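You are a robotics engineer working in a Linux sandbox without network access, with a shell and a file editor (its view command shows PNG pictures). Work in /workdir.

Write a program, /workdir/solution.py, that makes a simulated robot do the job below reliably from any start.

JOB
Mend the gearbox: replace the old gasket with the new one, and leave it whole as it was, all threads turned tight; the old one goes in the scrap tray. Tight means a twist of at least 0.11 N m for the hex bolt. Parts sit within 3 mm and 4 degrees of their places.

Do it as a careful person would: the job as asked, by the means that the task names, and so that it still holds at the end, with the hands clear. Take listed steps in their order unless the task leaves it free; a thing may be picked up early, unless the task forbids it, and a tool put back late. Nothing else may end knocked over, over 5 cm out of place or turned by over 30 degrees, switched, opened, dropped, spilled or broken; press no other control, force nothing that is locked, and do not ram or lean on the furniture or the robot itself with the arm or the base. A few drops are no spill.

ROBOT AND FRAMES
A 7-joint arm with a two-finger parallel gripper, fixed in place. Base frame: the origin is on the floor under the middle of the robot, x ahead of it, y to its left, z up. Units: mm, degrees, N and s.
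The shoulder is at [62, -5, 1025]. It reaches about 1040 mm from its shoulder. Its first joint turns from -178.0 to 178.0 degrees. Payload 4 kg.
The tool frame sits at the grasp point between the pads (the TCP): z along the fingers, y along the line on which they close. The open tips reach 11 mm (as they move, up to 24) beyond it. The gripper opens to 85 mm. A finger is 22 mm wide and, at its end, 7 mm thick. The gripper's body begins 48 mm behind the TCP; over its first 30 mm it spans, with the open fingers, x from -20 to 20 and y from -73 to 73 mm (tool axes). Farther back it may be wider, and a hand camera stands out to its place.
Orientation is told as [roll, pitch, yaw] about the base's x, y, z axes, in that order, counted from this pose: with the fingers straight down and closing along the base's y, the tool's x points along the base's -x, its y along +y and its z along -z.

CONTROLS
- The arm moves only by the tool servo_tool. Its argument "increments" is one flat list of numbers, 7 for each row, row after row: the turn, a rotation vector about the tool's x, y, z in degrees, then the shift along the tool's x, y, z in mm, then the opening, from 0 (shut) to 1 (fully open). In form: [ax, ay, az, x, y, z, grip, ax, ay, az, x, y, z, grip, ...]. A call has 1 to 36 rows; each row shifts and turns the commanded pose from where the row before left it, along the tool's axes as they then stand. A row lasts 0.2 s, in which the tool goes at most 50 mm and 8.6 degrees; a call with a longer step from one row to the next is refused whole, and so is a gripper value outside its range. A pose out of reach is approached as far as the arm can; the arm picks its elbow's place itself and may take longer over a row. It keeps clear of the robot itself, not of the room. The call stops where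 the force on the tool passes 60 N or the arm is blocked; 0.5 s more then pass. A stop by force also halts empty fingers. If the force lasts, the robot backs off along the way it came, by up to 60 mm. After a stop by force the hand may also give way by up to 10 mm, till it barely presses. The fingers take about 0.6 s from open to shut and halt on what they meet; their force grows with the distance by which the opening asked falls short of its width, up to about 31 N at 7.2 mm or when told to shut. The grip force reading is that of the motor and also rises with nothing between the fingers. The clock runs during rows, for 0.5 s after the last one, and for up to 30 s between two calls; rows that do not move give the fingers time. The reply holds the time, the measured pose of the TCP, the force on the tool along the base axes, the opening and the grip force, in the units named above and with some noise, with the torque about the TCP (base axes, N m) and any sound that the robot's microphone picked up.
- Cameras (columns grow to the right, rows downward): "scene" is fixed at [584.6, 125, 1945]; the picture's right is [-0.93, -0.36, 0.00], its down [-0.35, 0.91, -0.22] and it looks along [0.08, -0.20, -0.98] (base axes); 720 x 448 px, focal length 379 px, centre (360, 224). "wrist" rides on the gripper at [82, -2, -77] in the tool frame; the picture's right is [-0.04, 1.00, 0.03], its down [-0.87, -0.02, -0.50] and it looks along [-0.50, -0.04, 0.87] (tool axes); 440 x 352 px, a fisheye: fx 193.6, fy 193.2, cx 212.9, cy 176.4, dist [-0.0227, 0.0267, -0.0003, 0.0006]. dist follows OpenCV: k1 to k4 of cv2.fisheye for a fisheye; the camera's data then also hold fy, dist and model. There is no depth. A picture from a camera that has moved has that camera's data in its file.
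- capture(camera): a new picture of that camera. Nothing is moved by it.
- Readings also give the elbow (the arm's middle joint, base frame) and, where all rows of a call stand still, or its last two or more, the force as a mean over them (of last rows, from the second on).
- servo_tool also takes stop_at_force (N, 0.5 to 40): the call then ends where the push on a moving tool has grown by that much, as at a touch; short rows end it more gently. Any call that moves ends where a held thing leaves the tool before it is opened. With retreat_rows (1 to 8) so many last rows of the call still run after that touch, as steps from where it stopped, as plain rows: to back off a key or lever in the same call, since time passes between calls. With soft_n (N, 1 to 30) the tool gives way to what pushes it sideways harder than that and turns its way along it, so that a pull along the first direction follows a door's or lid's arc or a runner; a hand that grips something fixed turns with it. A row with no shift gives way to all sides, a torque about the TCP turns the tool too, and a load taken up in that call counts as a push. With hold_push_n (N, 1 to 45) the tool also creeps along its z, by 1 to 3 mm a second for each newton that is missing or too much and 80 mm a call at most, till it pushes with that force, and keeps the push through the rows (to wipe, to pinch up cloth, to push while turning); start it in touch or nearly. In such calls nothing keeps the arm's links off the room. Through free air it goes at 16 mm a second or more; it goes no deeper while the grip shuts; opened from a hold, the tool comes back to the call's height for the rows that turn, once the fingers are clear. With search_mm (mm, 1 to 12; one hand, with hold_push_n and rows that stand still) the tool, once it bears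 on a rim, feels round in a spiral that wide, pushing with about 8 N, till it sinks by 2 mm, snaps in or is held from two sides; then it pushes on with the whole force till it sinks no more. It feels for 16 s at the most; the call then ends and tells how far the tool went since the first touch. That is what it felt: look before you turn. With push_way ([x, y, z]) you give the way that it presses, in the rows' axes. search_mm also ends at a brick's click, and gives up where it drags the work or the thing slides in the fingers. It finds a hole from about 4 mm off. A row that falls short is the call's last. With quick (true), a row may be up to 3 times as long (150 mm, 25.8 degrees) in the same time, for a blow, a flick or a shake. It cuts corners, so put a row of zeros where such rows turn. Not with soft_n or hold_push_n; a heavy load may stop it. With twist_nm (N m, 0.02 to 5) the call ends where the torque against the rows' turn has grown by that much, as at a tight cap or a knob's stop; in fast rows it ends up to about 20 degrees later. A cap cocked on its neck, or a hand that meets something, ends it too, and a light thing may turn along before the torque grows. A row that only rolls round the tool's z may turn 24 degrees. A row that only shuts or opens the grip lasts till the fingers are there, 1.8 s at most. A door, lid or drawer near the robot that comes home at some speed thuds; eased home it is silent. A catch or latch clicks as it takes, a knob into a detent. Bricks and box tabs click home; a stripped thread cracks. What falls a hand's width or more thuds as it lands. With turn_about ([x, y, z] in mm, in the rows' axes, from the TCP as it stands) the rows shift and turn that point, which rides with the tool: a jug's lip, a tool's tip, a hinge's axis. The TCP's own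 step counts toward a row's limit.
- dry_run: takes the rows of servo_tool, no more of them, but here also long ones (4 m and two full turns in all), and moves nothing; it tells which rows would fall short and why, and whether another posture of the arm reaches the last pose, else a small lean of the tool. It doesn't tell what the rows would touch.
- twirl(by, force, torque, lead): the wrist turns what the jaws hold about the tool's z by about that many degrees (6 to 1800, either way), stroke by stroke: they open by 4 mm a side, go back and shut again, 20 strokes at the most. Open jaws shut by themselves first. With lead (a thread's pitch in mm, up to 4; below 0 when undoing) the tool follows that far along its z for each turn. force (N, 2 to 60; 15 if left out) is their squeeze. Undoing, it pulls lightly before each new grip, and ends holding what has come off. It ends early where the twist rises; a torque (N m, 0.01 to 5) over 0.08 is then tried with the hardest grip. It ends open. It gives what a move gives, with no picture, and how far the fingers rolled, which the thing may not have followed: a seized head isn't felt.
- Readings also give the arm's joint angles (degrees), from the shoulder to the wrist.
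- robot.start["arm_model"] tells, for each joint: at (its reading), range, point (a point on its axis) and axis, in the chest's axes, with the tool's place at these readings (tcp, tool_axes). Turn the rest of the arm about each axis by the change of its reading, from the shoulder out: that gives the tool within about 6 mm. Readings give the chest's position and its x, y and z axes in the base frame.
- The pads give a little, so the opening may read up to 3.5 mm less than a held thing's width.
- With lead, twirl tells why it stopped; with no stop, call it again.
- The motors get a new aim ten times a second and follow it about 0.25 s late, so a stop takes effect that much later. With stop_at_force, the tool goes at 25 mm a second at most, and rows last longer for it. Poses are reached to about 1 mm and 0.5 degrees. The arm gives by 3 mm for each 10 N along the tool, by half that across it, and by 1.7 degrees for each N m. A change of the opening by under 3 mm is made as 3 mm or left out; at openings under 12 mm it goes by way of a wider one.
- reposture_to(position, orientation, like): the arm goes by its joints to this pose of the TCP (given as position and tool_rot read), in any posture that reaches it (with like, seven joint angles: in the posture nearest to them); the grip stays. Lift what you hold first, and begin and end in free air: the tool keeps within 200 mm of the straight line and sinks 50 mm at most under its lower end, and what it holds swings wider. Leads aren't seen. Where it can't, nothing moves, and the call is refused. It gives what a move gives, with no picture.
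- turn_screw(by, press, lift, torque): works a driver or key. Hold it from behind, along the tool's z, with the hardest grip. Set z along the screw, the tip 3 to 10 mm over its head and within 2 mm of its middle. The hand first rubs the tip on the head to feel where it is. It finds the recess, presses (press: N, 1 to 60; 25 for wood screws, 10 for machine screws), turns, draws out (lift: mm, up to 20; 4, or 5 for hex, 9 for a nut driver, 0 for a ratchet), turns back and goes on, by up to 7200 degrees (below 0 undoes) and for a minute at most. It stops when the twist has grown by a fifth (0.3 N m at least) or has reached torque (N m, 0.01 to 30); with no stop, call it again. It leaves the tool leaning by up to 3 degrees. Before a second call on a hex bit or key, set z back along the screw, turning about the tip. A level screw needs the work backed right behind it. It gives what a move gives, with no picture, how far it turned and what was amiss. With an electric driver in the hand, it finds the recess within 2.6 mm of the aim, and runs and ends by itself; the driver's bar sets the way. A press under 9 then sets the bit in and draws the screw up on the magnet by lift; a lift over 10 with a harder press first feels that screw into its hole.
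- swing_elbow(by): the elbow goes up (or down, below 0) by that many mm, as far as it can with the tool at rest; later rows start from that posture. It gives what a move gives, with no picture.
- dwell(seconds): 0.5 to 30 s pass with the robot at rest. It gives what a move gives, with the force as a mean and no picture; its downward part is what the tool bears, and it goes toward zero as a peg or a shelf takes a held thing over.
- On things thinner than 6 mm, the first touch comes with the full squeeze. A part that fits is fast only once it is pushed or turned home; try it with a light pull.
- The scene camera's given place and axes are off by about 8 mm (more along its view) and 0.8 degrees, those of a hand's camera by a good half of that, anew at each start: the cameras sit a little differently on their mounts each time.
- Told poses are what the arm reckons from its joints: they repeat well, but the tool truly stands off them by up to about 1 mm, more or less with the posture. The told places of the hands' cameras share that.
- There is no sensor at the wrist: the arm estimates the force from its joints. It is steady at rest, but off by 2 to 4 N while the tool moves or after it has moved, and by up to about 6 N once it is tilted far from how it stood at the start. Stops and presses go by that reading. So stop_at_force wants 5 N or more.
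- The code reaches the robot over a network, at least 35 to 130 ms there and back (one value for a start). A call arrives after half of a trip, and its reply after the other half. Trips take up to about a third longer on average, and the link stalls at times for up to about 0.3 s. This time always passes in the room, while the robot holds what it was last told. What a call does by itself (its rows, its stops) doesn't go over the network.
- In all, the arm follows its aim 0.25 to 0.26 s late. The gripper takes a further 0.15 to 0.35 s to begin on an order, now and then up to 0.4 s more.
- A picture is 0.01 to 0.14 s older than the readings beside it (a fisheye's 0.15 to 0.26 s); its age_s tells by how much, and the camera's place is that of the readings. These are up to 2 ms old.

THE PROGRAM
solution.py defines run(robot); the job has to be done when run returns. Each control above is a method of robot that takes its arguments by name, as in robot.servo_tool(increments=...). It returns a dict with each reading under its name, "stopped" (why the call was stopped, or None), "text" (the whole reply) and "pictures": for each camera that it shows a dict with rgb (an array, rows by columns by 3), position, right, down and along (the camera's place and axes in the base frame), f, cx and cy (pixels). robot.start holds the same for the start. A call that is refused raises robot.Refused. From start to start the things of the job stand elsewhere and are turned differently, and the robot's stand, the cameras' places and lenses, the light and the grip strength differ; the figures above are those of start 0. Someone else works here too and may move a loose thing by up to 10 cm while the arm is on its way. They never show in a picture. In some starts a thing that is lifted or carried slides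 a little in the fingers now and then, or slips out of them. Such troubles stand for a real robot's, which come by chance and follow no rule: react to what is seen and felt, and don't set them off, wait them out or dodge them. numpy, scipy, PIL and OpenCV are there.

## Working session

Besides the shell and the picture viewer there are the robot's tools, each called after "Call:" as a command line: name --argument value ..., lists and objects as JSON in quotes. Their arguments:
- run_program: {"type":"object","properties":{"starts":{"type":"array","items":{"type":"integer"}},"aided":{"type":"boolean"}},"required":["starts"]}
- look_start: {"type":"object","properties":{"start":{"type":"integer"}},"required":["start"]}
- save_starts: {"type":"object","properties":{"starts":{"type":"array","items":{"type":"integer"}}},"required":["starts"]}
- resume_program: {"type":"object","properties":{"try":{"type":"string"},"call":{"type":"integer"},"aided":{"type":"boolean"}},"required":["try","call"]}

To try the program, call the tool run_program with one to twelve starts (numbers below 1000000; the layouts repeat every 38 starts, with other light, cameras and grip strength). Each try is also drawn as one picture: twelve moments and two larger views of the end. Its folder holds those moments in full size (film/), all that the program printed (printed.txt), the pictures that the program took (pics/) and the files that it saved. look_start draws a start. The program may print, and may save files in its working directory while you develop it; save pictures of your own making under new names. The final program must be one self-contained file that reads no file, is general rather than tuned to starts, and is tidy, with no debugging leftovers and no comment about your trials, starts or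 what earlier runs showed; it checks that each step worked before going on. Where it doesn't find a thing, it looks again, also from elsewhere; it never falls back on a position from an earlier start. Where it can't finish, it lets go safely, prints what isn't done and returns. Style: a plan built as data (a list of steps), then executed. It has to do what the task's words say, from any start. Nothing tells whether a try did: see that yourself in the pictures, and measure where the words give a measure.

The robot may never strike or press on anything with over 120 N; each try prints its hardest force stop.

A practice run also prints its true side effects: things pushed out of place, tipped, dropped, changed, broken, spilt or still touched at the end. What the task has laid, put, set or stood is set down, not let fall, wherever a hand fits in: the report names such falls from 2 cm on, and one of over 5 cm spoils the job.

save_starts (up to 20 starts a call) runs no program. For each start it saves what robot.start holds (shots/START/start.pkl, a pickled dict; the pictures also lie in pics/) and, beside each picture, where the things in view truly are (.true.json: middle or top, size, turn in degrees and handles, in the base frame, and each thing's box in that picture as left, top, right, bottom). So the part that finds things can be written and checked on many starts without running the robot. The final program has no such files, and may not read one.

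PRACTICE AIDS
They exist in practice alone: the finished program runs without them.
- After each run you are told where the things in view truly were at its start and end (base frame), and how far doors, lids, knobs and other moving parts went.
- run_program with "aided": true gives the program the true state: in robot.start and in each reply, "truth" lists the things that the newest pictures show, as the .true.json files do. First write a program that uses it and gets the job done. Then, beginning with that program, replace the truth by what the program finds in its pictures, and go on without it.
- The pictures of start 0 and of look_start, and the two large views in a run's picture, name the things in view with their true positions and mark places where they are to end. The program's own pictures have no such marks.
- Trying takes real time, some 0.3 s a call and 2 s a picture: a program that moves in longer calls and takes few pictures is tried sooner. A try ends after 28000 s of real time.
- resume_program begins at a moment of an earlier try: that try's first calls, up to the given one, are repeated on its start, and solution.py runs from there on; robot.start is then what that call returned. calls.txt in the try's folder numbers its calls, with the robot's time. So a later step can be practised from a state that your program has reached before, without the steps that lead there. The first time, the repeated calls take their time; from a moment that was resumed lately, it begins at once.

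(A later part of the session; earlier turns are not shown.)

View /workdir/tmp/sheet0.png

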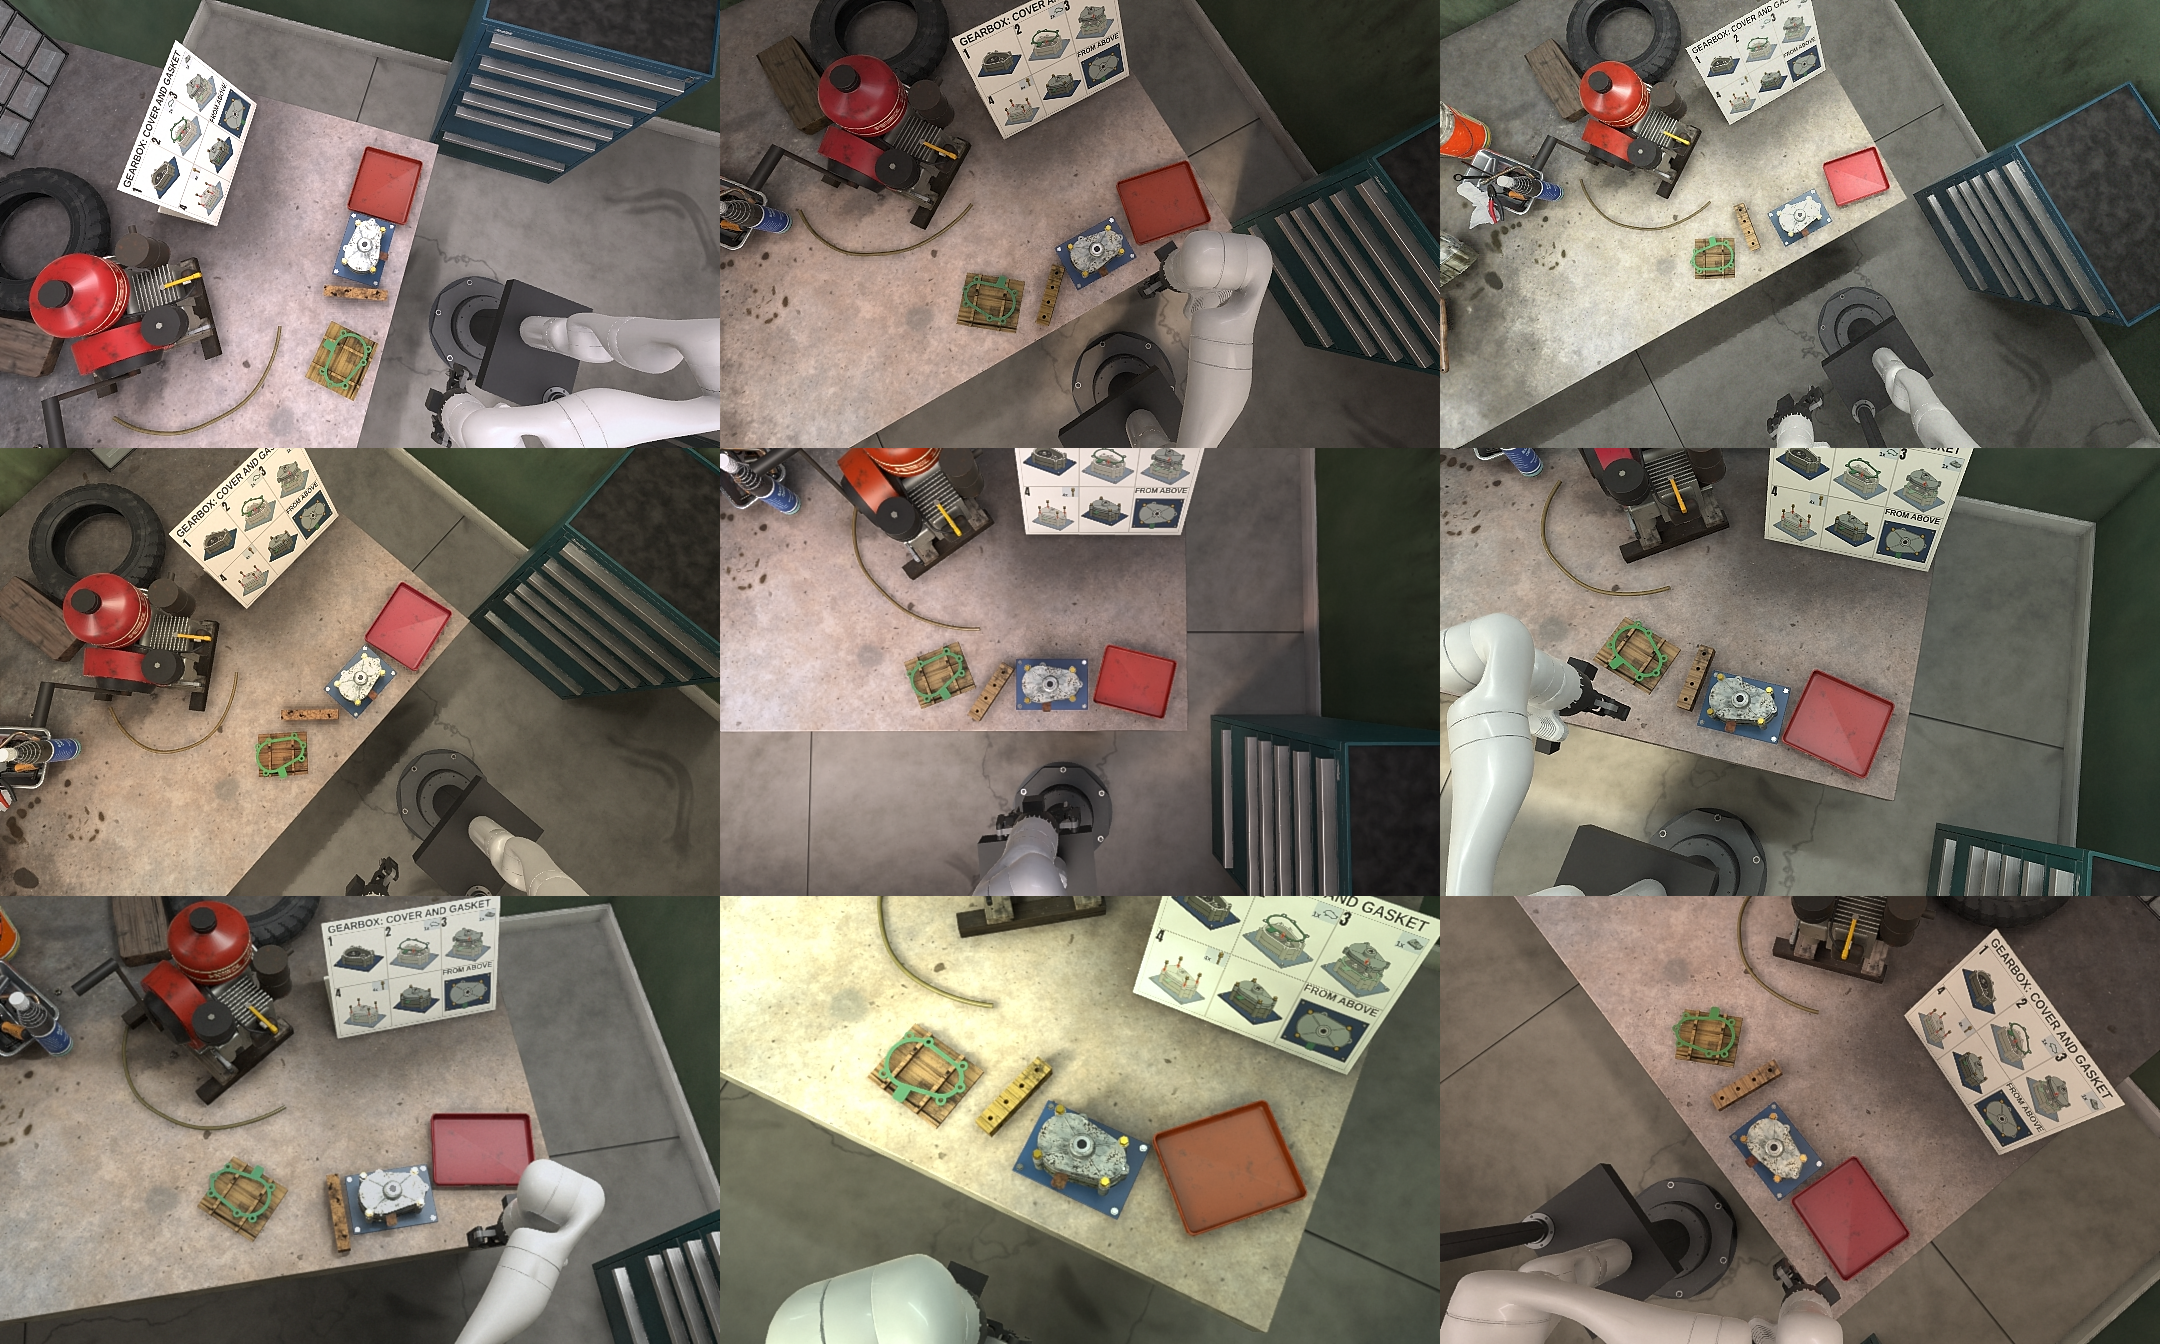

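```bash
cd /workdir && mkdir -p dev && cat > dev/base.py <<'E'
import numpy as np, cv2, pickle, time
from scipy.spatial.transform import Rotation as Rot
R0=np.diag([-1.,1.,-1.])
def rot(roll=0,pitch=0,yaw=0): return Rot.from_euler('xyz',[roll,pitch,yaw],degrees=True).as_matrix()@R0
def rpy(R): return Rot.from_matrix(R@R0.T).as_euler('xyz',degrees=True)
def RZ(a): return Rot.from_euler('z',a,degrees=True).as_matrix()
def RY(a): return Rot.from_euler('y',a,degrees=True).as_matrix()
def RX(a): return Rot.from_euler('x',a,degrees=True).as_matrix()
class Arm:
    def __init__(s,robot):
        s.r=robot; s.last=robot.start; s.grip=min(1,robot.start['width']/85); s.n=0; s.log=[]
    @property
    def p(s): return np.array(s.last['position'],float)
    @property
    def R(s): return rot(*s.last['tool_rot'])
    def note(s,tag,r):
        if 'position' in r: s.last=r
        print(tag,'t',r.get('t'),'p',r.get('position'),'r',r.get('tool_rot'),'F',r.get('contact_force'),'T',r.get('ft_torque'),'w',r.get('width'),'gf',r.get('gripper_force'),'q',r.get('joint angles'),'STOP' if r.get('stopped') else '',r.get('stopped') or '', list(r.get('pictures',{})))
        return r
    def rows(s,p,R=None,grip=None,step=40,turn=8,p0=None,Ra=None):
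        p0=s.p if p0 is None else p0; Ra=s.R if Ra is None else Ra
        R=Ra if R is None else R
        if grip is not None: s.grip=grip
        p=np.array(p,float)
        rv=Rot.from_matrix(Ra.T@R).as_rotvec(degrees=True)
        n=max(1,int(np.ceil(max(np.linalg.norm(p-p0)/step,np.linalg.norm(rv)/turn))))
        out=[];Rc=Ra
        for i in range(n):
            d=Rc.T@(p-p0)/n
            out.append([*(rv/n),*d,s.grip]); Rc=Rc@Rot.from_rotvec(rv/n,degrees=True).as_matrix()
        return out
    def move(s,p,R=None,grip=None,step=40,turn=8,**kw):
        rows=s.rows(p,R,grip,step,turn)
        for i in range(0,len(rows),36):
            r=s.note('move',s.r.servo_tool(increments=[float(v) for row in rows[i:i+36] for v in row],**kw))
            if r['stopped']: break
        return r
    def setgrip(s,g,n=1):
        s.grip=g
        return s.note('grip',s.r.servo_tool(increments=[0,0,0,0,0,0,g]*n))
    def repost(s,p,R,like=None):
        kw={} if like is None else dict(like=[float(v) for v in like])
        return s.note('repost',s.r.reposture_to(position=[float(v) for v in p],orientation=[float(v) for v in rpy(R)],**kw))
    def cap(s,name,cam='wrist'):
        r=s.r.capture(camera=cam)
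        pickle.dump(dict(r=r,last={k:v for k,v in s.last.items() if k!='pictures'}),open(f'{name}.pkl','wb'))
        return r
def things(r):
    T={}
    tr=r['truth']
    if isinstance(tr,dict): tr=tr.get('things',tr)
    for t in tr: T.setdefault(t['name'],[]).append(t)
    return T
E
cat > dev/ex1.py <<'E'
def look(a,name,target,yaw,pitch,dist):
    R=RZ(yaw)@rot(0,pitch,0)
    along=R@np.array([-0.5,-0.04,0.87]); up=-R@np.array([-0.87,-0.02,-0.5])
    d=along*np.cos(0.2)+up*np.sin(0.2)
    cam=np.array(target)-d*dist
    p=cam-R@np.array([82,-2,-77])
    print('want',p,rpy(R))
    a.move(p,R)
    return a.cap(name)
def run(robot):
    a=Arm(robot)
    print(robot.start['truth'])
    T=things(robot.start)
    c=np.array(T['side cover'][0]['centre'])
    r=a.repost([450,0,1100],rot(0,0,180),like=[0,15,0,80,0,85,0])
    print(r['text'])
    r=look(a,'g0',c,180,30,200); print(r['text'], r.keys())
    look(a,'g1',c,180,-15,160)
    look(a,'b0',T['bolt block'][0]['centre'],180,-15,190)
    look(a,'n0',T['new gasket'][0]['centre'],180,-15,160)
    look(a,'n1',T['new gasket'][0]['centre'],180,20,160)
    look(a,'n2',T['new gasket'][0]['centre'],90,20,160)
    a.move(a.p+[0,0,100])
    look(a,'g2',c,90,-15,170)
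    look(a,'g3',c,90,20,170)
    a.move(a.p+[0,0,100])
E
cat dev/base.py dev/ex1.py > solution.py
```

```text
(no output)
```

Call:
run_program --starts '[0]' --aided true

```text
start 0: the program ran to its end; ended at 27 s after 19 calls; force stops 0; side effects: none; picture: runs/004_start0/film.png
truly, at the start (base frame, mm): new gasket middle [578.0, 279.0, 813.0], turned 80.0 degrees; side cover middle [635.0, -43.0, 871.0], turned -85.0 degrees; hex bolt middle [673.0, -93.0, 863.0], turned -85.0 degrees; hex bolt middle [599.0, -99.0, 864.0], turned 83.0 degrees; old gasket middle [623.0, -44.0, 850.0], turned -85.0 degrees; scrap top [643.0, -245.0, 800.0], turned -85.0 degrees; gasket rest middle [574.0, 281.0, 804.0], turned -94.0 degrees; bolt block middle [608.0, 93.0, 816.0], turned 109.0 degrees
truly, at the end (base frame, mm): new gasket middle [578.0, 279.0, 813.0], turned 80.0 degrees; side cover middle [635.0, -43.0, 871.0], turned -85.0 degrees; hex bolt middle [668.0, 24.0, 864.0], turned -63.0 degrees; hex bolt middle [585.0, 17.0, 864.0], turned 89.0 degrees; hex bolt middle [673.0, -93.0, 863.0], turned -85.0 degrees; hex bolt middle [599.0, -99.0, 864.0], turned 83.0 degrees; old gasket middle [623.0, -44.0, 850.0], turned -85.0 degrees; scrap top [643.0, -245.0, 800.0], turned -85.0 degrees; bolt block middle [608.0, 93.0, 816.0], turned 109.0 degrees; scrap tray middle [643.0, -245.0, 811.0], turned -85.0 degrees; gasket rest middle [574.0, 281.0, 804.0], turned -94.0 degrees; throttle lever middle [998.0, 222.0, 1028.0], turned to 0.0 degrees (shut 0.0, open 30.0); choke lever middle [926.0, 318.0, 988.0], turned to -0.0 degrees (shut 0.0, open 45.0); fuel tap middle [926.0, 318.0, 960.0], turned to 0.1 degrees (shut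 0.0, open 60.0)
truly, parts that move: fuel tap turns from 0 (shut) to 60 (open) degrees: 0.1 at the start, 0.1 to 0.1 on the way, 0.1 at the end; choke lever turns from 0 (shut) to 45 (open) degrees: -0 at the start, -0 to -0 on the way, -0 at the end; throttle lever turns from 0 (shut) to 30 (open) degrees: 0 at the start, 0 to 0 on the way, 0 at the end
2, -0.7]
ft_torque: [-0.25, 0.23, -0.05]
width: 85.2
gripper_force: 0.1
joint angles: [-2.4, 10.7, -2.7, 84.6, 0.3, 84.8, -0.3]
elbow: [137.1, -9.0, 1437.9]
chest position: [-0.0, -0.0, 1024.5]
chest axes: [[1.0, 0.0, 0.0], [0.0, 1.0, 0.0], [0.0, 0.0, 1.0]]
want [562.22574585 -52.0458553  959.92509413] [  0.  30. 180.]
move t 9.5 p [562.1, -52.7, 960.7] r [0.4, 29.8, -179.6] F [-0.6, 3.1, -1.0] T [-0.6, -0.08, -0.3] w 85.2 gf 0.0 q [-11.8, 15.4, -4.0, 114.5, -8.1, 20.8, 15.4]   []
taken dict_keys(['stopped', 'text', 'taken', 'truth', 'pictures'])
want [624.30929793 -50.63668424 951.84033916] [  0. -15. 180.]
move t 11.5 p [624.8, -51.4, 952.1] r [0.1, -14.9, 179.8] F [-0.9, 1.2, -0.6] T [-0.15, 0.04, -0.01] w 85.2 gf 0.1 q [-3.6, 52.4, 3.0, 43.1, -0.8, 99.4, 5.6]   []
want [613.89260083  84.30643747 921.96411405] [  0. -15. 180.]
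move t 13.0 p [614.1, 84.4, 921.7] r [0.3, -14.9, 179.7] F [0.7, 1.6, -0.7] T [-0.18, 0.29, 0.05] w 85.2 gf 0.0 q [8.2, 51.9, 1.8, 49.7, -3.0, 93.2, -7.0]   []
want [567.30929793 271.36331576 893.84033916] [  0. -15. 180.]
move t 14.6 p [566.4, 272.4, 895.5] r [0.1, -14.9, -179.8] F [-1.2, 0.0, -1.0] T [0.12, -0.02, 0.01] w 85.2 gf 0.1 q [24.8, 54.2, 0.0, 49.8, -6.1, 89.6, -23.9]   []
want [522.87457589 271.36331576 873.08859429] [  0.  20. 180.]
move t 16.5 p [523.4, 271.0, 873.9] r [-0.8, 19.9, 179.6] F [0.8, 1.0, 0.3] T [-0.21, 0.04, -0.16] w 85.2 gf 0.0 q [45.0, 31.7, 12.2, 102.7, 9.2, 29.7, -43.1]   []
want [570.36331576 334.12542411 873.08859429] [ 0. 20. 90.]
move t 19.5 p [569.7, 334.1, 872.5] r [-0.4, 20.4, 89.9] F [-0.9, 2.1, -1.0] T [-0.4, 0.02, -0.1] w 85.2 gf 0.0 q [51.7, 62.5, 35.0, 43.1, -13.0, 90.5, -119.6]   []
move t 20.9 p [570.3, 333.6, 971.9] r [-0.4, 20.3, 90.2] F [1.4, 1.9, -0.7] T [-0.35, 0.35, -0.22] w 85.2 gf 0.1 q [48.6, 59.5, 35.2, 29.3, -11.9, 105.5, -118.5]   []
want [627.011023   -37.83706556 960.21493079] [ 6.36110936e-15 -1.50000000e+01  9.00000000e+01]
move t 23.5 p [626.1, -37.2, 959.9] r [0.5, -15.2, 89.8] F [-0.3, 1.0, -0.7] T [-0.01, -0.13, 0.06] w 85.2 gf 0.1 q [0.4, 42.3, 25.5, 64.8, -31.3, 83.2, -64.4]   []
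want [627.011023    12.40081037 941.1192554 ] [ 0. 20. 90.]
move t 25.3 p [627.5, 12.1, 941.8] r [-0.2, 20.2, 89.8] F [-0.6, 1.3, -0.4] T [-0.24, 0.13, -0.08] w 85.2 gf 0.0 q [30.7, 45.8, 39.5, 68.2, -7.2, 73.7, -88.9]   []
move t 26.6 p [626.9, 11.7, 1041.1] r [-0.1, 20.1, 89.8] F [-1.3, 2.5, -3.0] T [-0.54, -0.12, -0.12] w 85.2 gf 0.0 q [28.8, 41.9, 40.3, 55.7, -5.5, 88.7, -87.0]   []
```

```bash
cd /workdir && ls runs/004_start0 runs/004_start0/*/ | head -60; cat runs/004_start0/calls.txt | cut -c1-200; cat > dev/sheet.py <<'E'
import sys,pickle,cv2,numpy as np
def load(f):
    if f.endswith('.pkl'):
        d=pickle.load(open(f,'rb')); d=d.get('r',d); return list(d['pictures'].values())[0]['rgb'][...,::-1]
    return cv2.imread(f)
if __name__=='__main__':
    out,sc,cols=sys.argv[1],float(sys.argv[2]),int(sys.argv[3])
    ims=[]
    for f in sys.argv[4:]:
        im=cv2.resize(np.ascontiguousarray(load(f)),None,fx=sc,fy=sc,interpolation=cv2.INTER_CUBIC if sc>=1 else cv2.INTER_AREA)
        cv2.putText(im,'/'.join(f.split('/')[-3:]).replace('pics/','').replace('runs/',''),(3,14),0,0.45,(0,255,255),1); ims.append(im)
    h=max(i.shape[0] for i in ims);w=max(i.shape[1] for i in ims)
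    ims=[cv2.copyMakeBorder(i,0,h-i.shape[0],0,w-i.shape[1],0) for i in ims]
    while len(ims)%cols: ims.append(ims[0]*0)
    cv2.imwrite(out,np.vstack([np.hstack(ims[i:i+cols]) for i in range(0,len(ims),cols)]))
E
cd runs/004_start0; python3 ../../dev/sheet.py ../../tmp/a.png 2 2 g0.pkl g1.pkl g2.pkl g3.pkl;  python3 ../../dev/sheet.py ../../tmp/b.png 2 2 b0.pkl n0.pkl n1.pkl n2.pkl
```

```text
runs/004_start0:
b0.pkl
calls.txt
film
film.png
g0.pkl
g1.pkl
g2.pkl
g3.pkl
n0.pkl
n1.pkl
n2.pkl
pics
printed.txt
solution.py

runs/004_start0/film/:
00_0s.png
01_0s.png
02_8s.png
03_8s.png
04_13s.png
05_13s.png
06_20s.png
07_20s.png
08_25s.png
09_25s.png
10_27s.png
11_27s.png

runs/004_start0/pics/:
000_scene.json
000_scene.png
000_wrist.json
000_wrist.png
004_wrist.json
004_wrist.png
006_wrist.json
006_wrist.png
009_wrist.json
009_wrist.png
011_wrist.json
011_wrist.png
013_wrist.json
013_wrist.png
016_wrist.json
016_wrist.png
019_wrist.json
019_wrist.png
022_wrist.json
022_wrist.png
1 7.7 s reposture_to
2 9.5 s servo_tool
3 9.5 s capture
4 11.5 s servo_tool
5 11.6 s capture
6 13.0 s servo_tool
7 13.0 s capture
8 14.6 s servo_tool
9 14.7 s capture
10 16.5 s servo_tool
11 16.5 s capture
12 19.5 s servo_tool
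13 19.7 s capture
14 20.9 s servo_tool
15 23.5 s servo_tool
16 23.6 s capture
17 25.3 s servo_tool
18 25.4 s capture
19 26.6 s servo_tool
```

View /workdir/tmp/a.png

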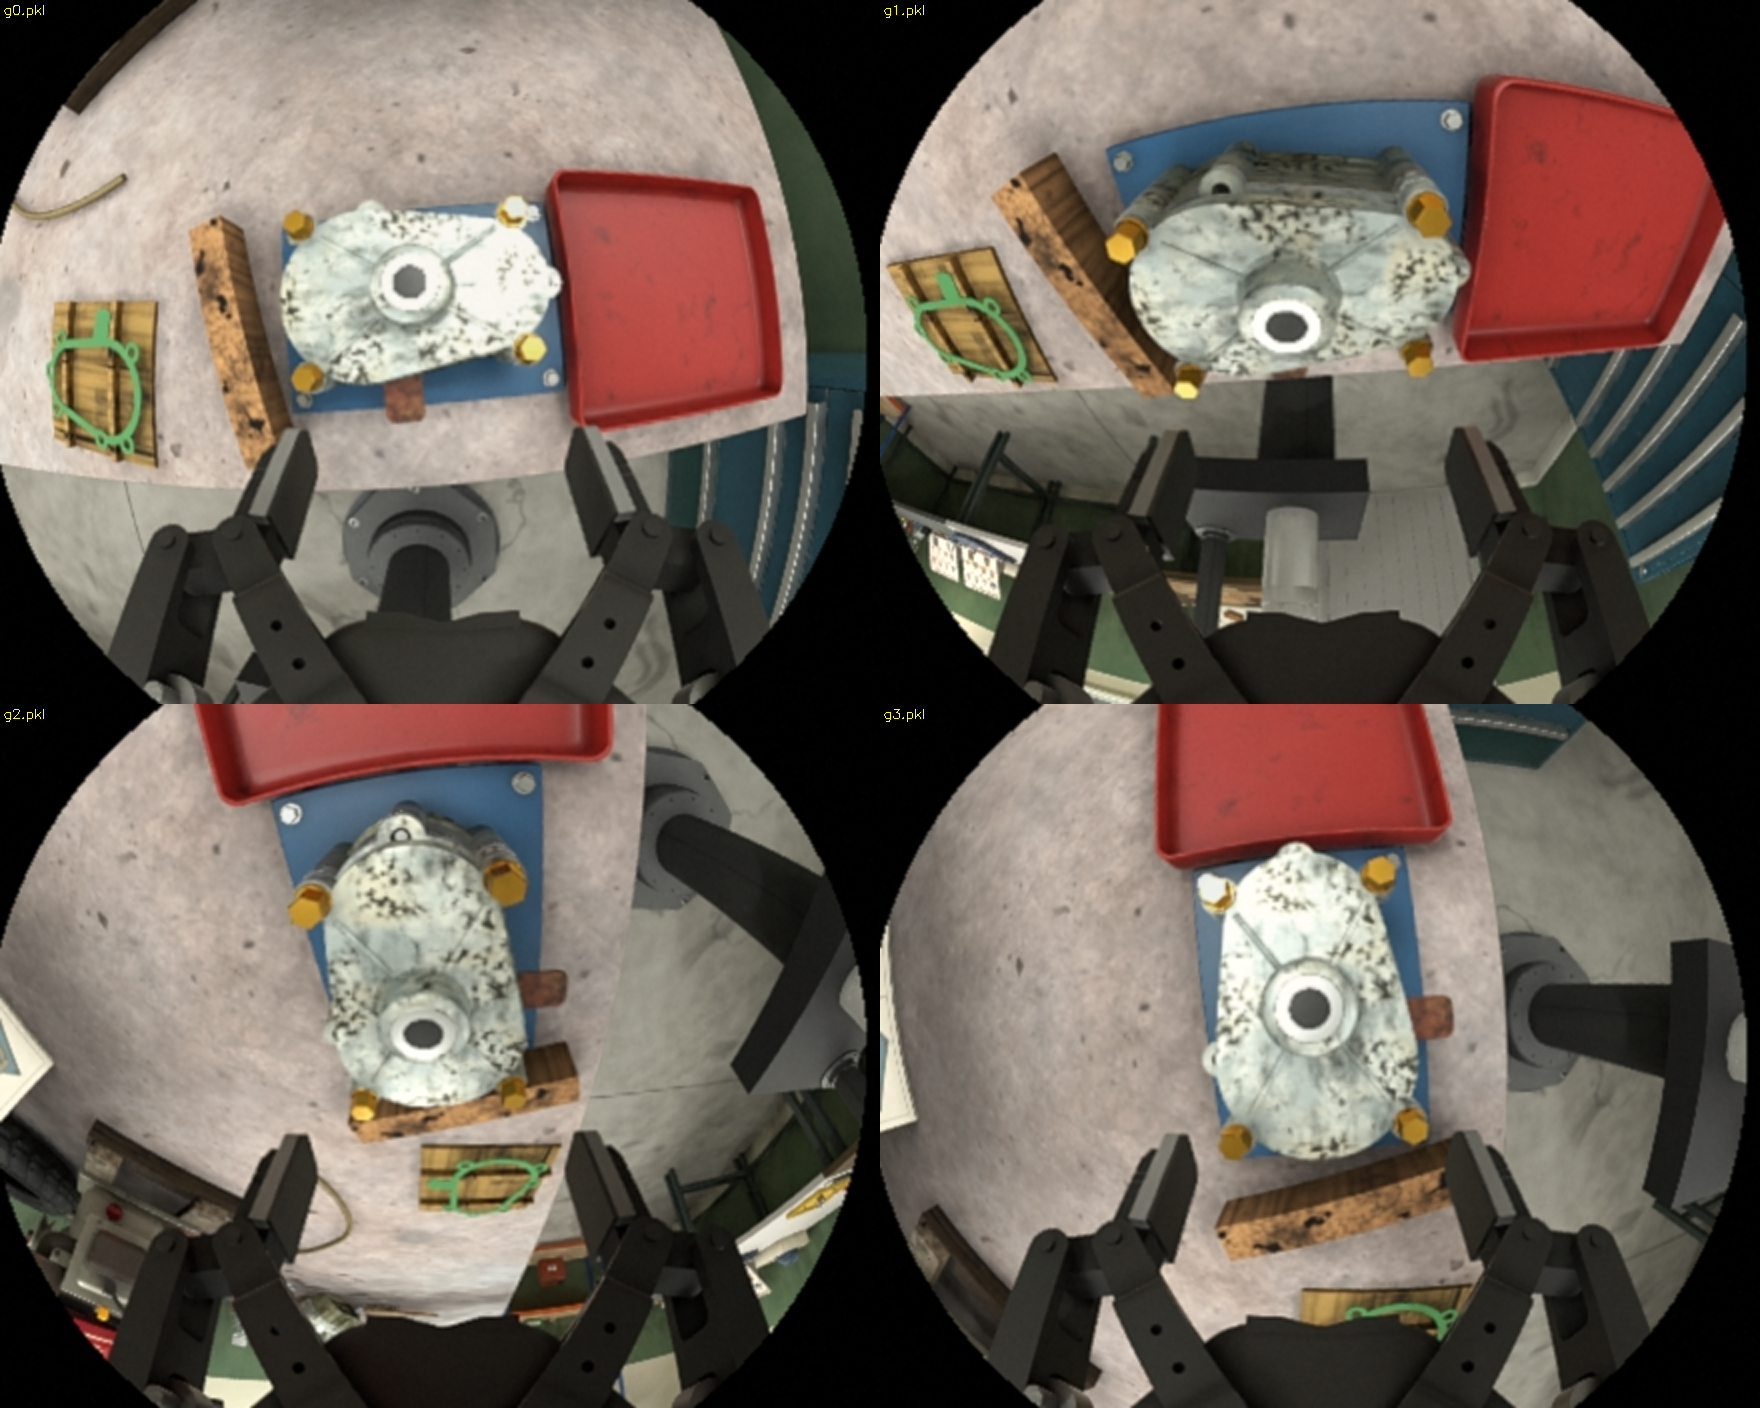

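View /workdir/tmp/b.png

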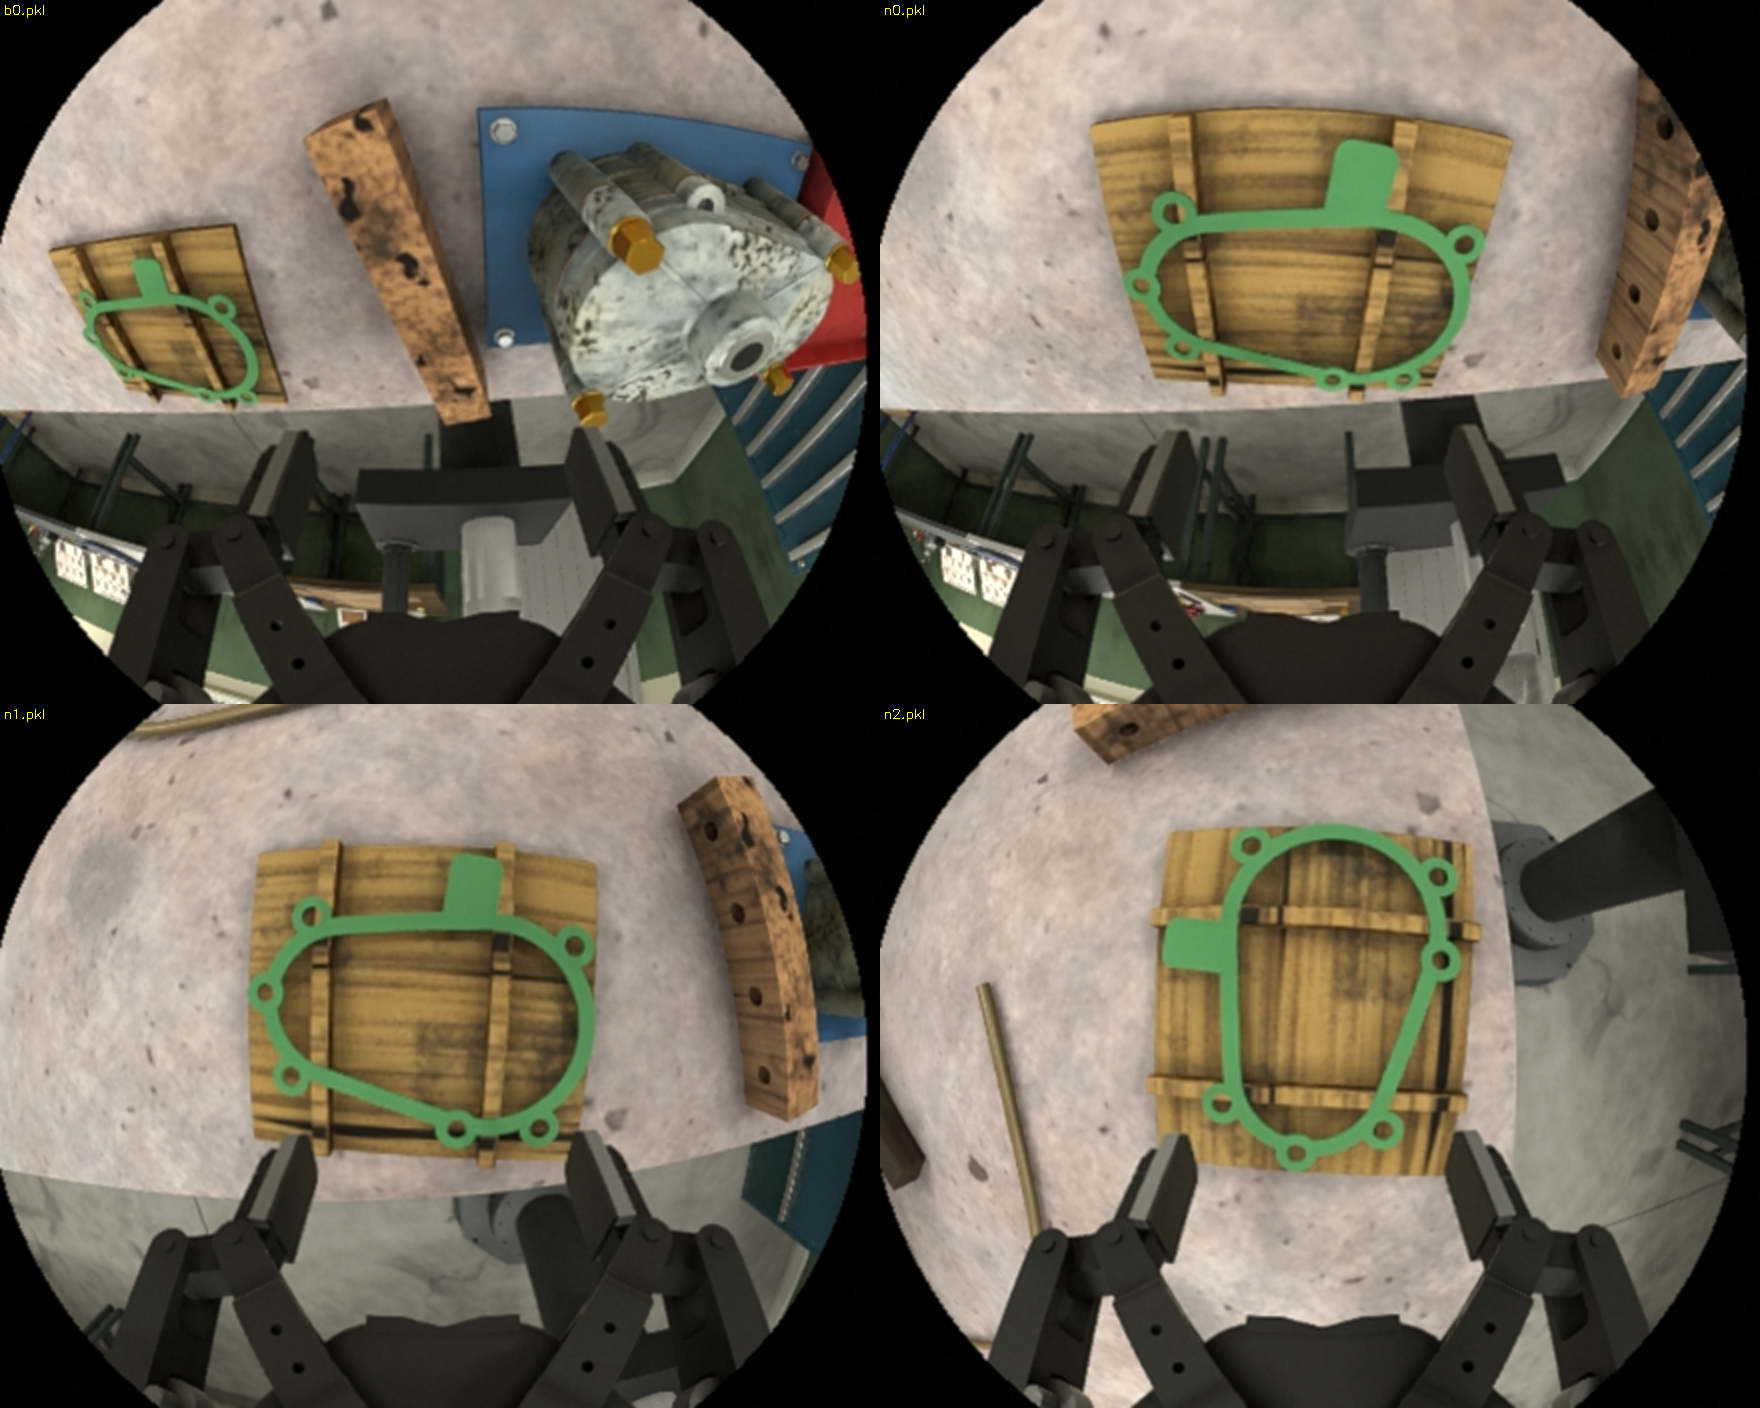

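```bash
cd /workdir && cat > dev/cam.py <<'E'
import numpy as np, cv2, pickle
class View:
    def __init__(s,pic):
        s.rgb=np.ascontiguousarray(pic['rgb']); s.p=np.array(pic['position'],float)
        R=np.array([pic['right'],pic['down'],pic['along']],float).T
        u,_,vt=np.linalg.svd(R); s.R=u@vt
        s.f=np.array([pic['f'],pic.get('fy',pic['f'])]); s.c=np.array([pic['cx'],pic['cy']]); s.k=pic.get('dist') if pic.get('model')=='fisheye' else None
    def px(s,P):
        q=(np.asarray(P,float)-s.p)@s.R
        if s.k is None: return q[...,:2]/q[...,2:]*s.f+s.c
        r=np.hypot(q[...,0],q[...,1])+1e-9; t=np.arctan2(r,q[...,2]); t2=t*t
        td=t*(1+t2*(s.k[0]+t2*(s.k[1]+t2*(s.k[2]+t2*s.k[3]))))
        return q[...,:2]*(td/r)[...,None]*s.f+s.c
    def ray(s,uv):
        m=(np.asarray(uv,float)-s.c)/s.f
        if s.k is None: d=np.concatenate([m,np.ones(m.shape[:-1]+(1,))],-1)
        else:
            td=np.linalg.norm(m,axis=-1)+1e-12; t=td.copy()
            for _ in range(12):
                t2=t*t; t=td/(1+t2*(s.k[0]+t2*(s.k[1]+t2*(s.k[2]+t2*s.k[3]))))
            d=np.concatenate([m*(np.sin(t)/td)[...,None],np.cos(t)[...,None]],-1)
        d=d@s.R.T; return d/np.linalg.norm(d,axis=-1,keepdims=True)
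    def on(s,uv,z):
        d=s.ray(uv); return s.p+d*((z-s.p[2])/d[...,2])[...,None]
    def ortho(s,c,z,half,res,yaw=0):
        a=np.arange(-half,half+1e-6,res); U,V=np.meshgrid(a,-a)
        cs,sn=np.cos(np.radians(yaw)),np.sin(np.radians(yaw))
        P=np.stack([c[0]+cs*U-sn*V,c[1]+sn*U+cs*V,0*U+z],-1); m=s.px(P).astype(np.float32)
        return cv2.remap(s.rgb,m[...,0],m[...,1],cv2.INTER_CUBIC)
def loadv(f):
    d=pickle.load(open(f,'rb')); r=d['r']; v=View(list(r['pictures'].values())[0]); v.truth=r.get('truth'); v.last=d['last']; return v
def tri(obs):
    A=np.zeros((3,3));b=np.zeros(3)
    for v,uv in obs:
        d=v.ray(np.array(uv,float)); M=np.eye(3)-np.outer(d,d); A+=M;b+=M@v.p
    P=np.linalg.solve(A,b); return P,[np.round(v.px(P)-uv,1) for v,uv in obs]
E
cat > tmp/m.py <<'E'
import sys; sys.path.insert(0,'dev')
from cam import *
V={n:loadv(f'runs/004_start0/{n}.pkl') for n in 'g0 g1 g2 g3 b0 n0 n1 n2'.split()}
print(V['g0'].truth)
ims=[V[n].ortho([578,279],814,100,0.25,80) for n in ('n1','n2')]
cv2.imwrite('tmp/a.png',np.hstack(ims)[...,::-1])
cr=[cv2.resize(V['b0'].rgb[50:220,240:440],None,fx=4.5,fy=4.5,interpolation=cv2.INTER_CUBIC),cv2.resize(V['g1'].rgb[40:210,105:305],None,fx=4.5,fy=4.5,interpolation=cv2.INTER_CUBIC)]
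cv2.imwrite('tmp/b.png',np.hstack(cr)[...,::-1])
E
python3 tmp/m.py
```

```text
[{'name': 'new gasket', 'centre': [578.0, 279.0, 813.0], 'size': [158.0, 130.0, 2.0], 'yaw': 80.0, 'tilt': 0, 'foot_top_z': [812.0, 814.0]}, {'name': 'side cover', 'centre': [635.0, -43.0, 871.0], 'size': [158.0, 107.0, 40.0], 'yaw': -85.0, 'tilt': 0, 'foot_top_z': [851.0, 891.0]}, {'name': 'hex bolt', 'centre': [668.0, 24.0, 864.0], 'size': [16.0, 16.0, 42.0], 'yaw': -63.0, 'tilt': 0, 'foot_top_z': [843.0, 885.0]}, {'name': 'hex bolt', 'centre': [585.0, 17.0, 864.0], 'size': [16.0, 16.0, 42.0], 'yaw': 89.0, 'tilt': 0, 'foot_top_z': [843.0, 884.0]}, {'name': 'hex bolt', 'centre': [673.0, -93.0, 863.0], 'size': [16.0, 16.0, 42.0], 'yaw': -85.0, 'tilt': 0, 'foot_top_z': [842.0, 884.0]}, {'name': 'hex bolt', 'centre': [599.0, -99.0, 864.0], 'size': [16.0, 16.0, 42.0], 'yaw': 83.0, 'tilt': 0, 'foot_top_z': [843.0, 884.0]}, {'name': 'old gasket', 'centre': [623.0, -44.0, 850.0], 'size': [158.0, 130.0, 2.0], 'yaw': -85.0, 'tilt': 0, 'foot_top_z': [849.0, 851.0]}, {'name': 'scrap', 'top': [643.0, -245.0, 800.0], 'size': [204.0, 181.0], 'yaw': -85.0}, {'name': 'bolt block', 'centre': [608.0, 93.0, 816.0], 'size': [39.0, 182.0, 29.0], 'yaw': 109.0, 'tilt': 90, 'foot_top_z': [796.0, 835.0]}, {'name': 'scrap tray', 'centre': [643.0, -245.0, 811.0], 'size': [210.0, 188.0, 30.0], 'yaw': -85.0, 'tilt': 0, 'foot_top_z': [796.0, 827.0]}, {'name': 'gasket rest', 'centre': [574.0, 281.0, 804.0], 'size': [169.0, 151.0, 16.0], 'yaw': -94.0, 'tilt': 0, 'foot_top_z': [796.0, 812.0]}]
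```

View /workdir/tmp/a.png

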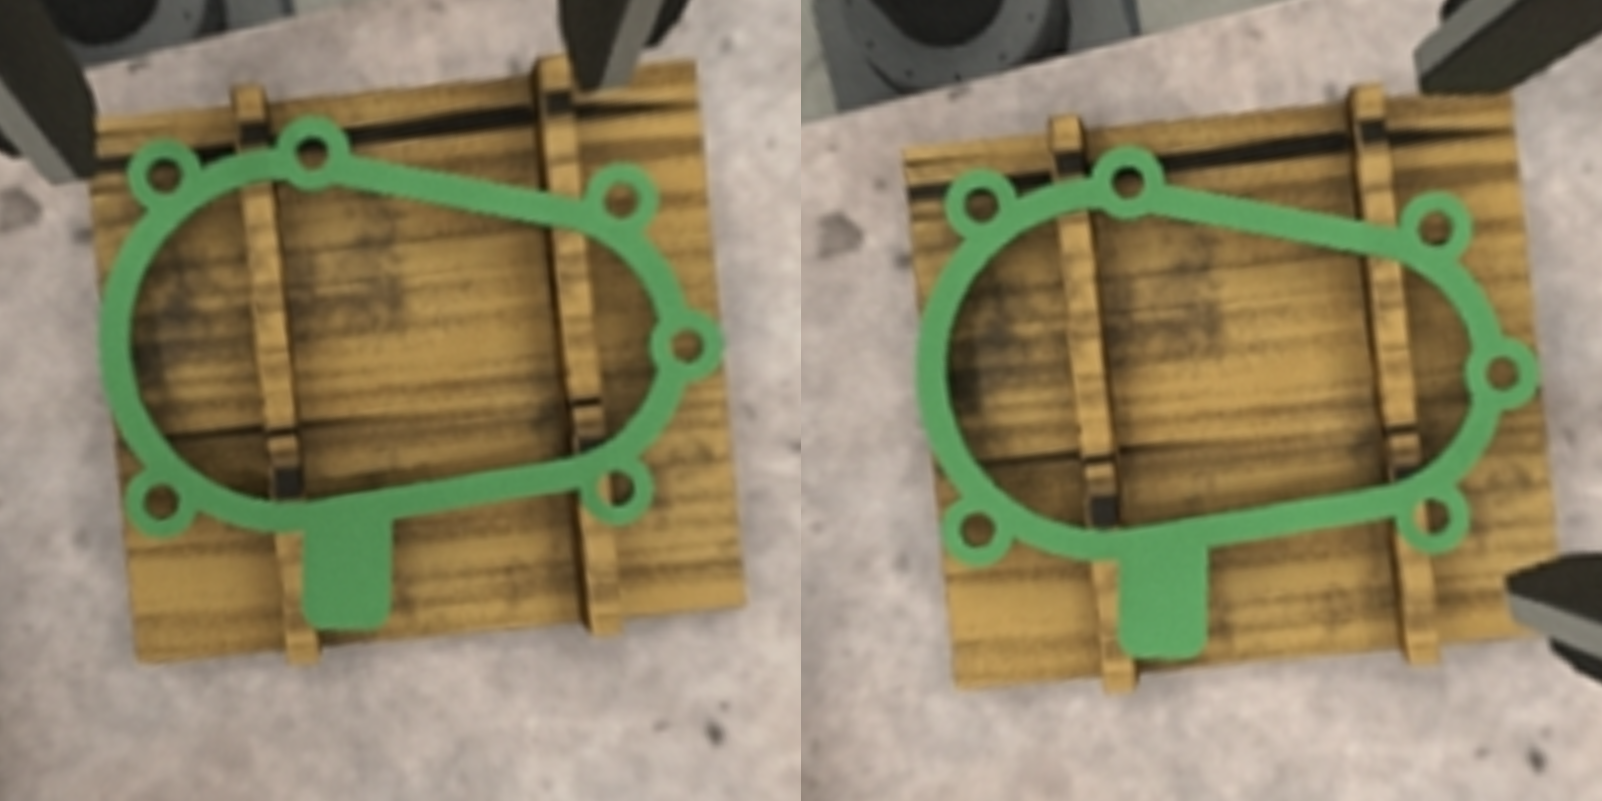

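View /workdir/tmp/b.png

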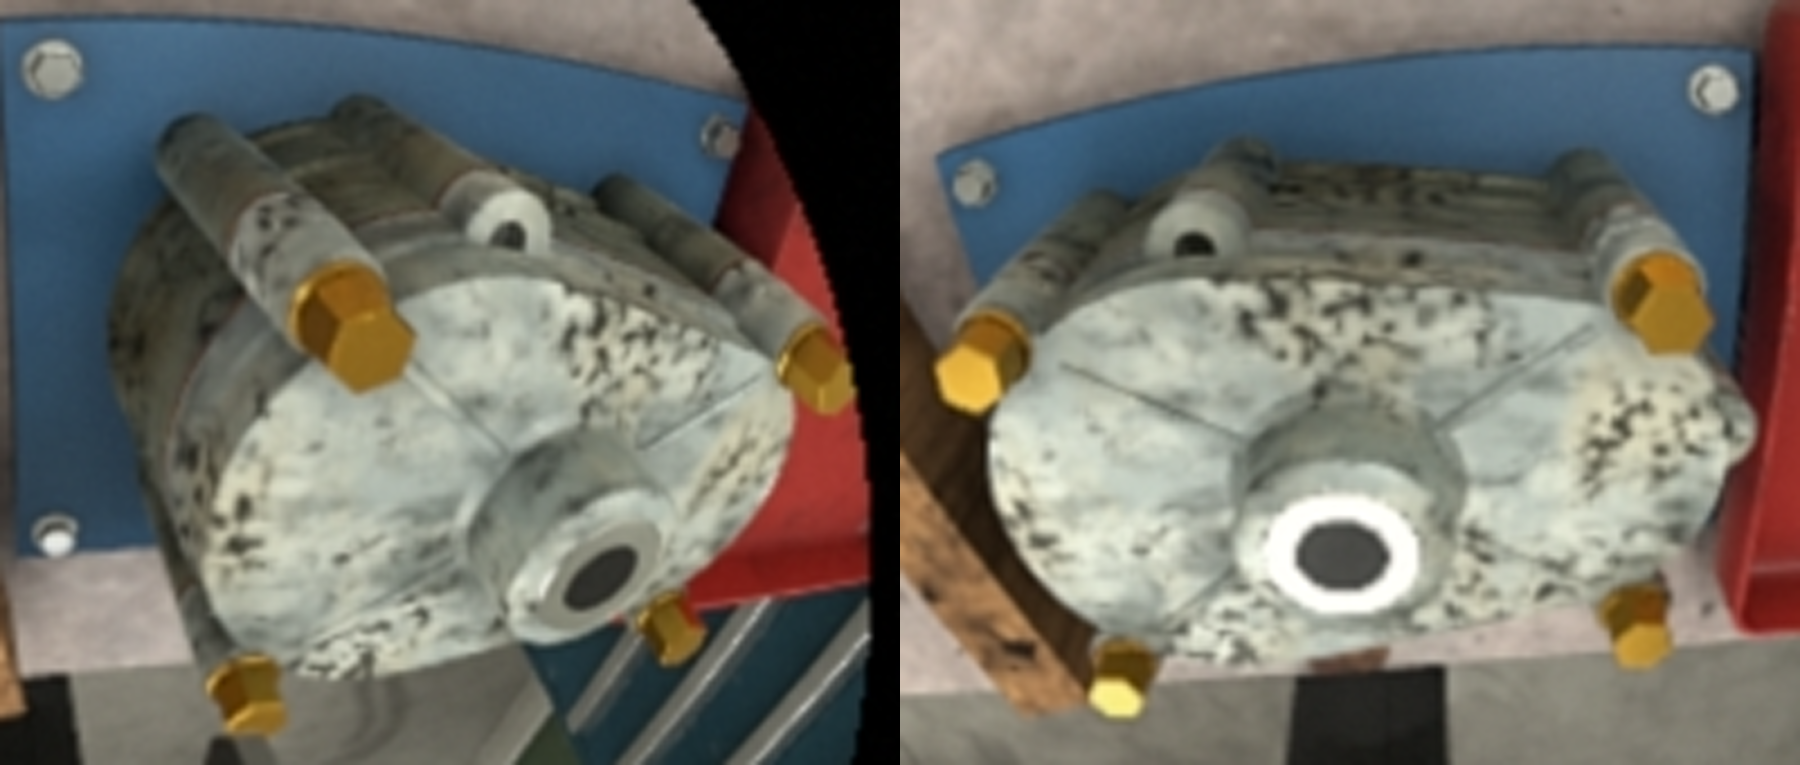

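Call:
save_starts --starts '[38,39,40,76,77,114]'

```text
shots/38: start.pkl, pics/000_scene.true.json, pics/000_wrist.true.json
shots/39: start.pkl, pics/000_scene.true.json, pics/000_wrist.true.json
shots/40: start.pkl, pics/000_scene.true.json, pics/000_wrist.true.json
shots/76: start.pkl, pics/000_scene.true.json, pics/000_wrist.true.json
shots/77: start.pkl, pics/000_scene.true.json, pics/000_wrist.true.json
shots/114: start.pkl, pics/000_scene.true.json, pics/000_wrist.true.json
```

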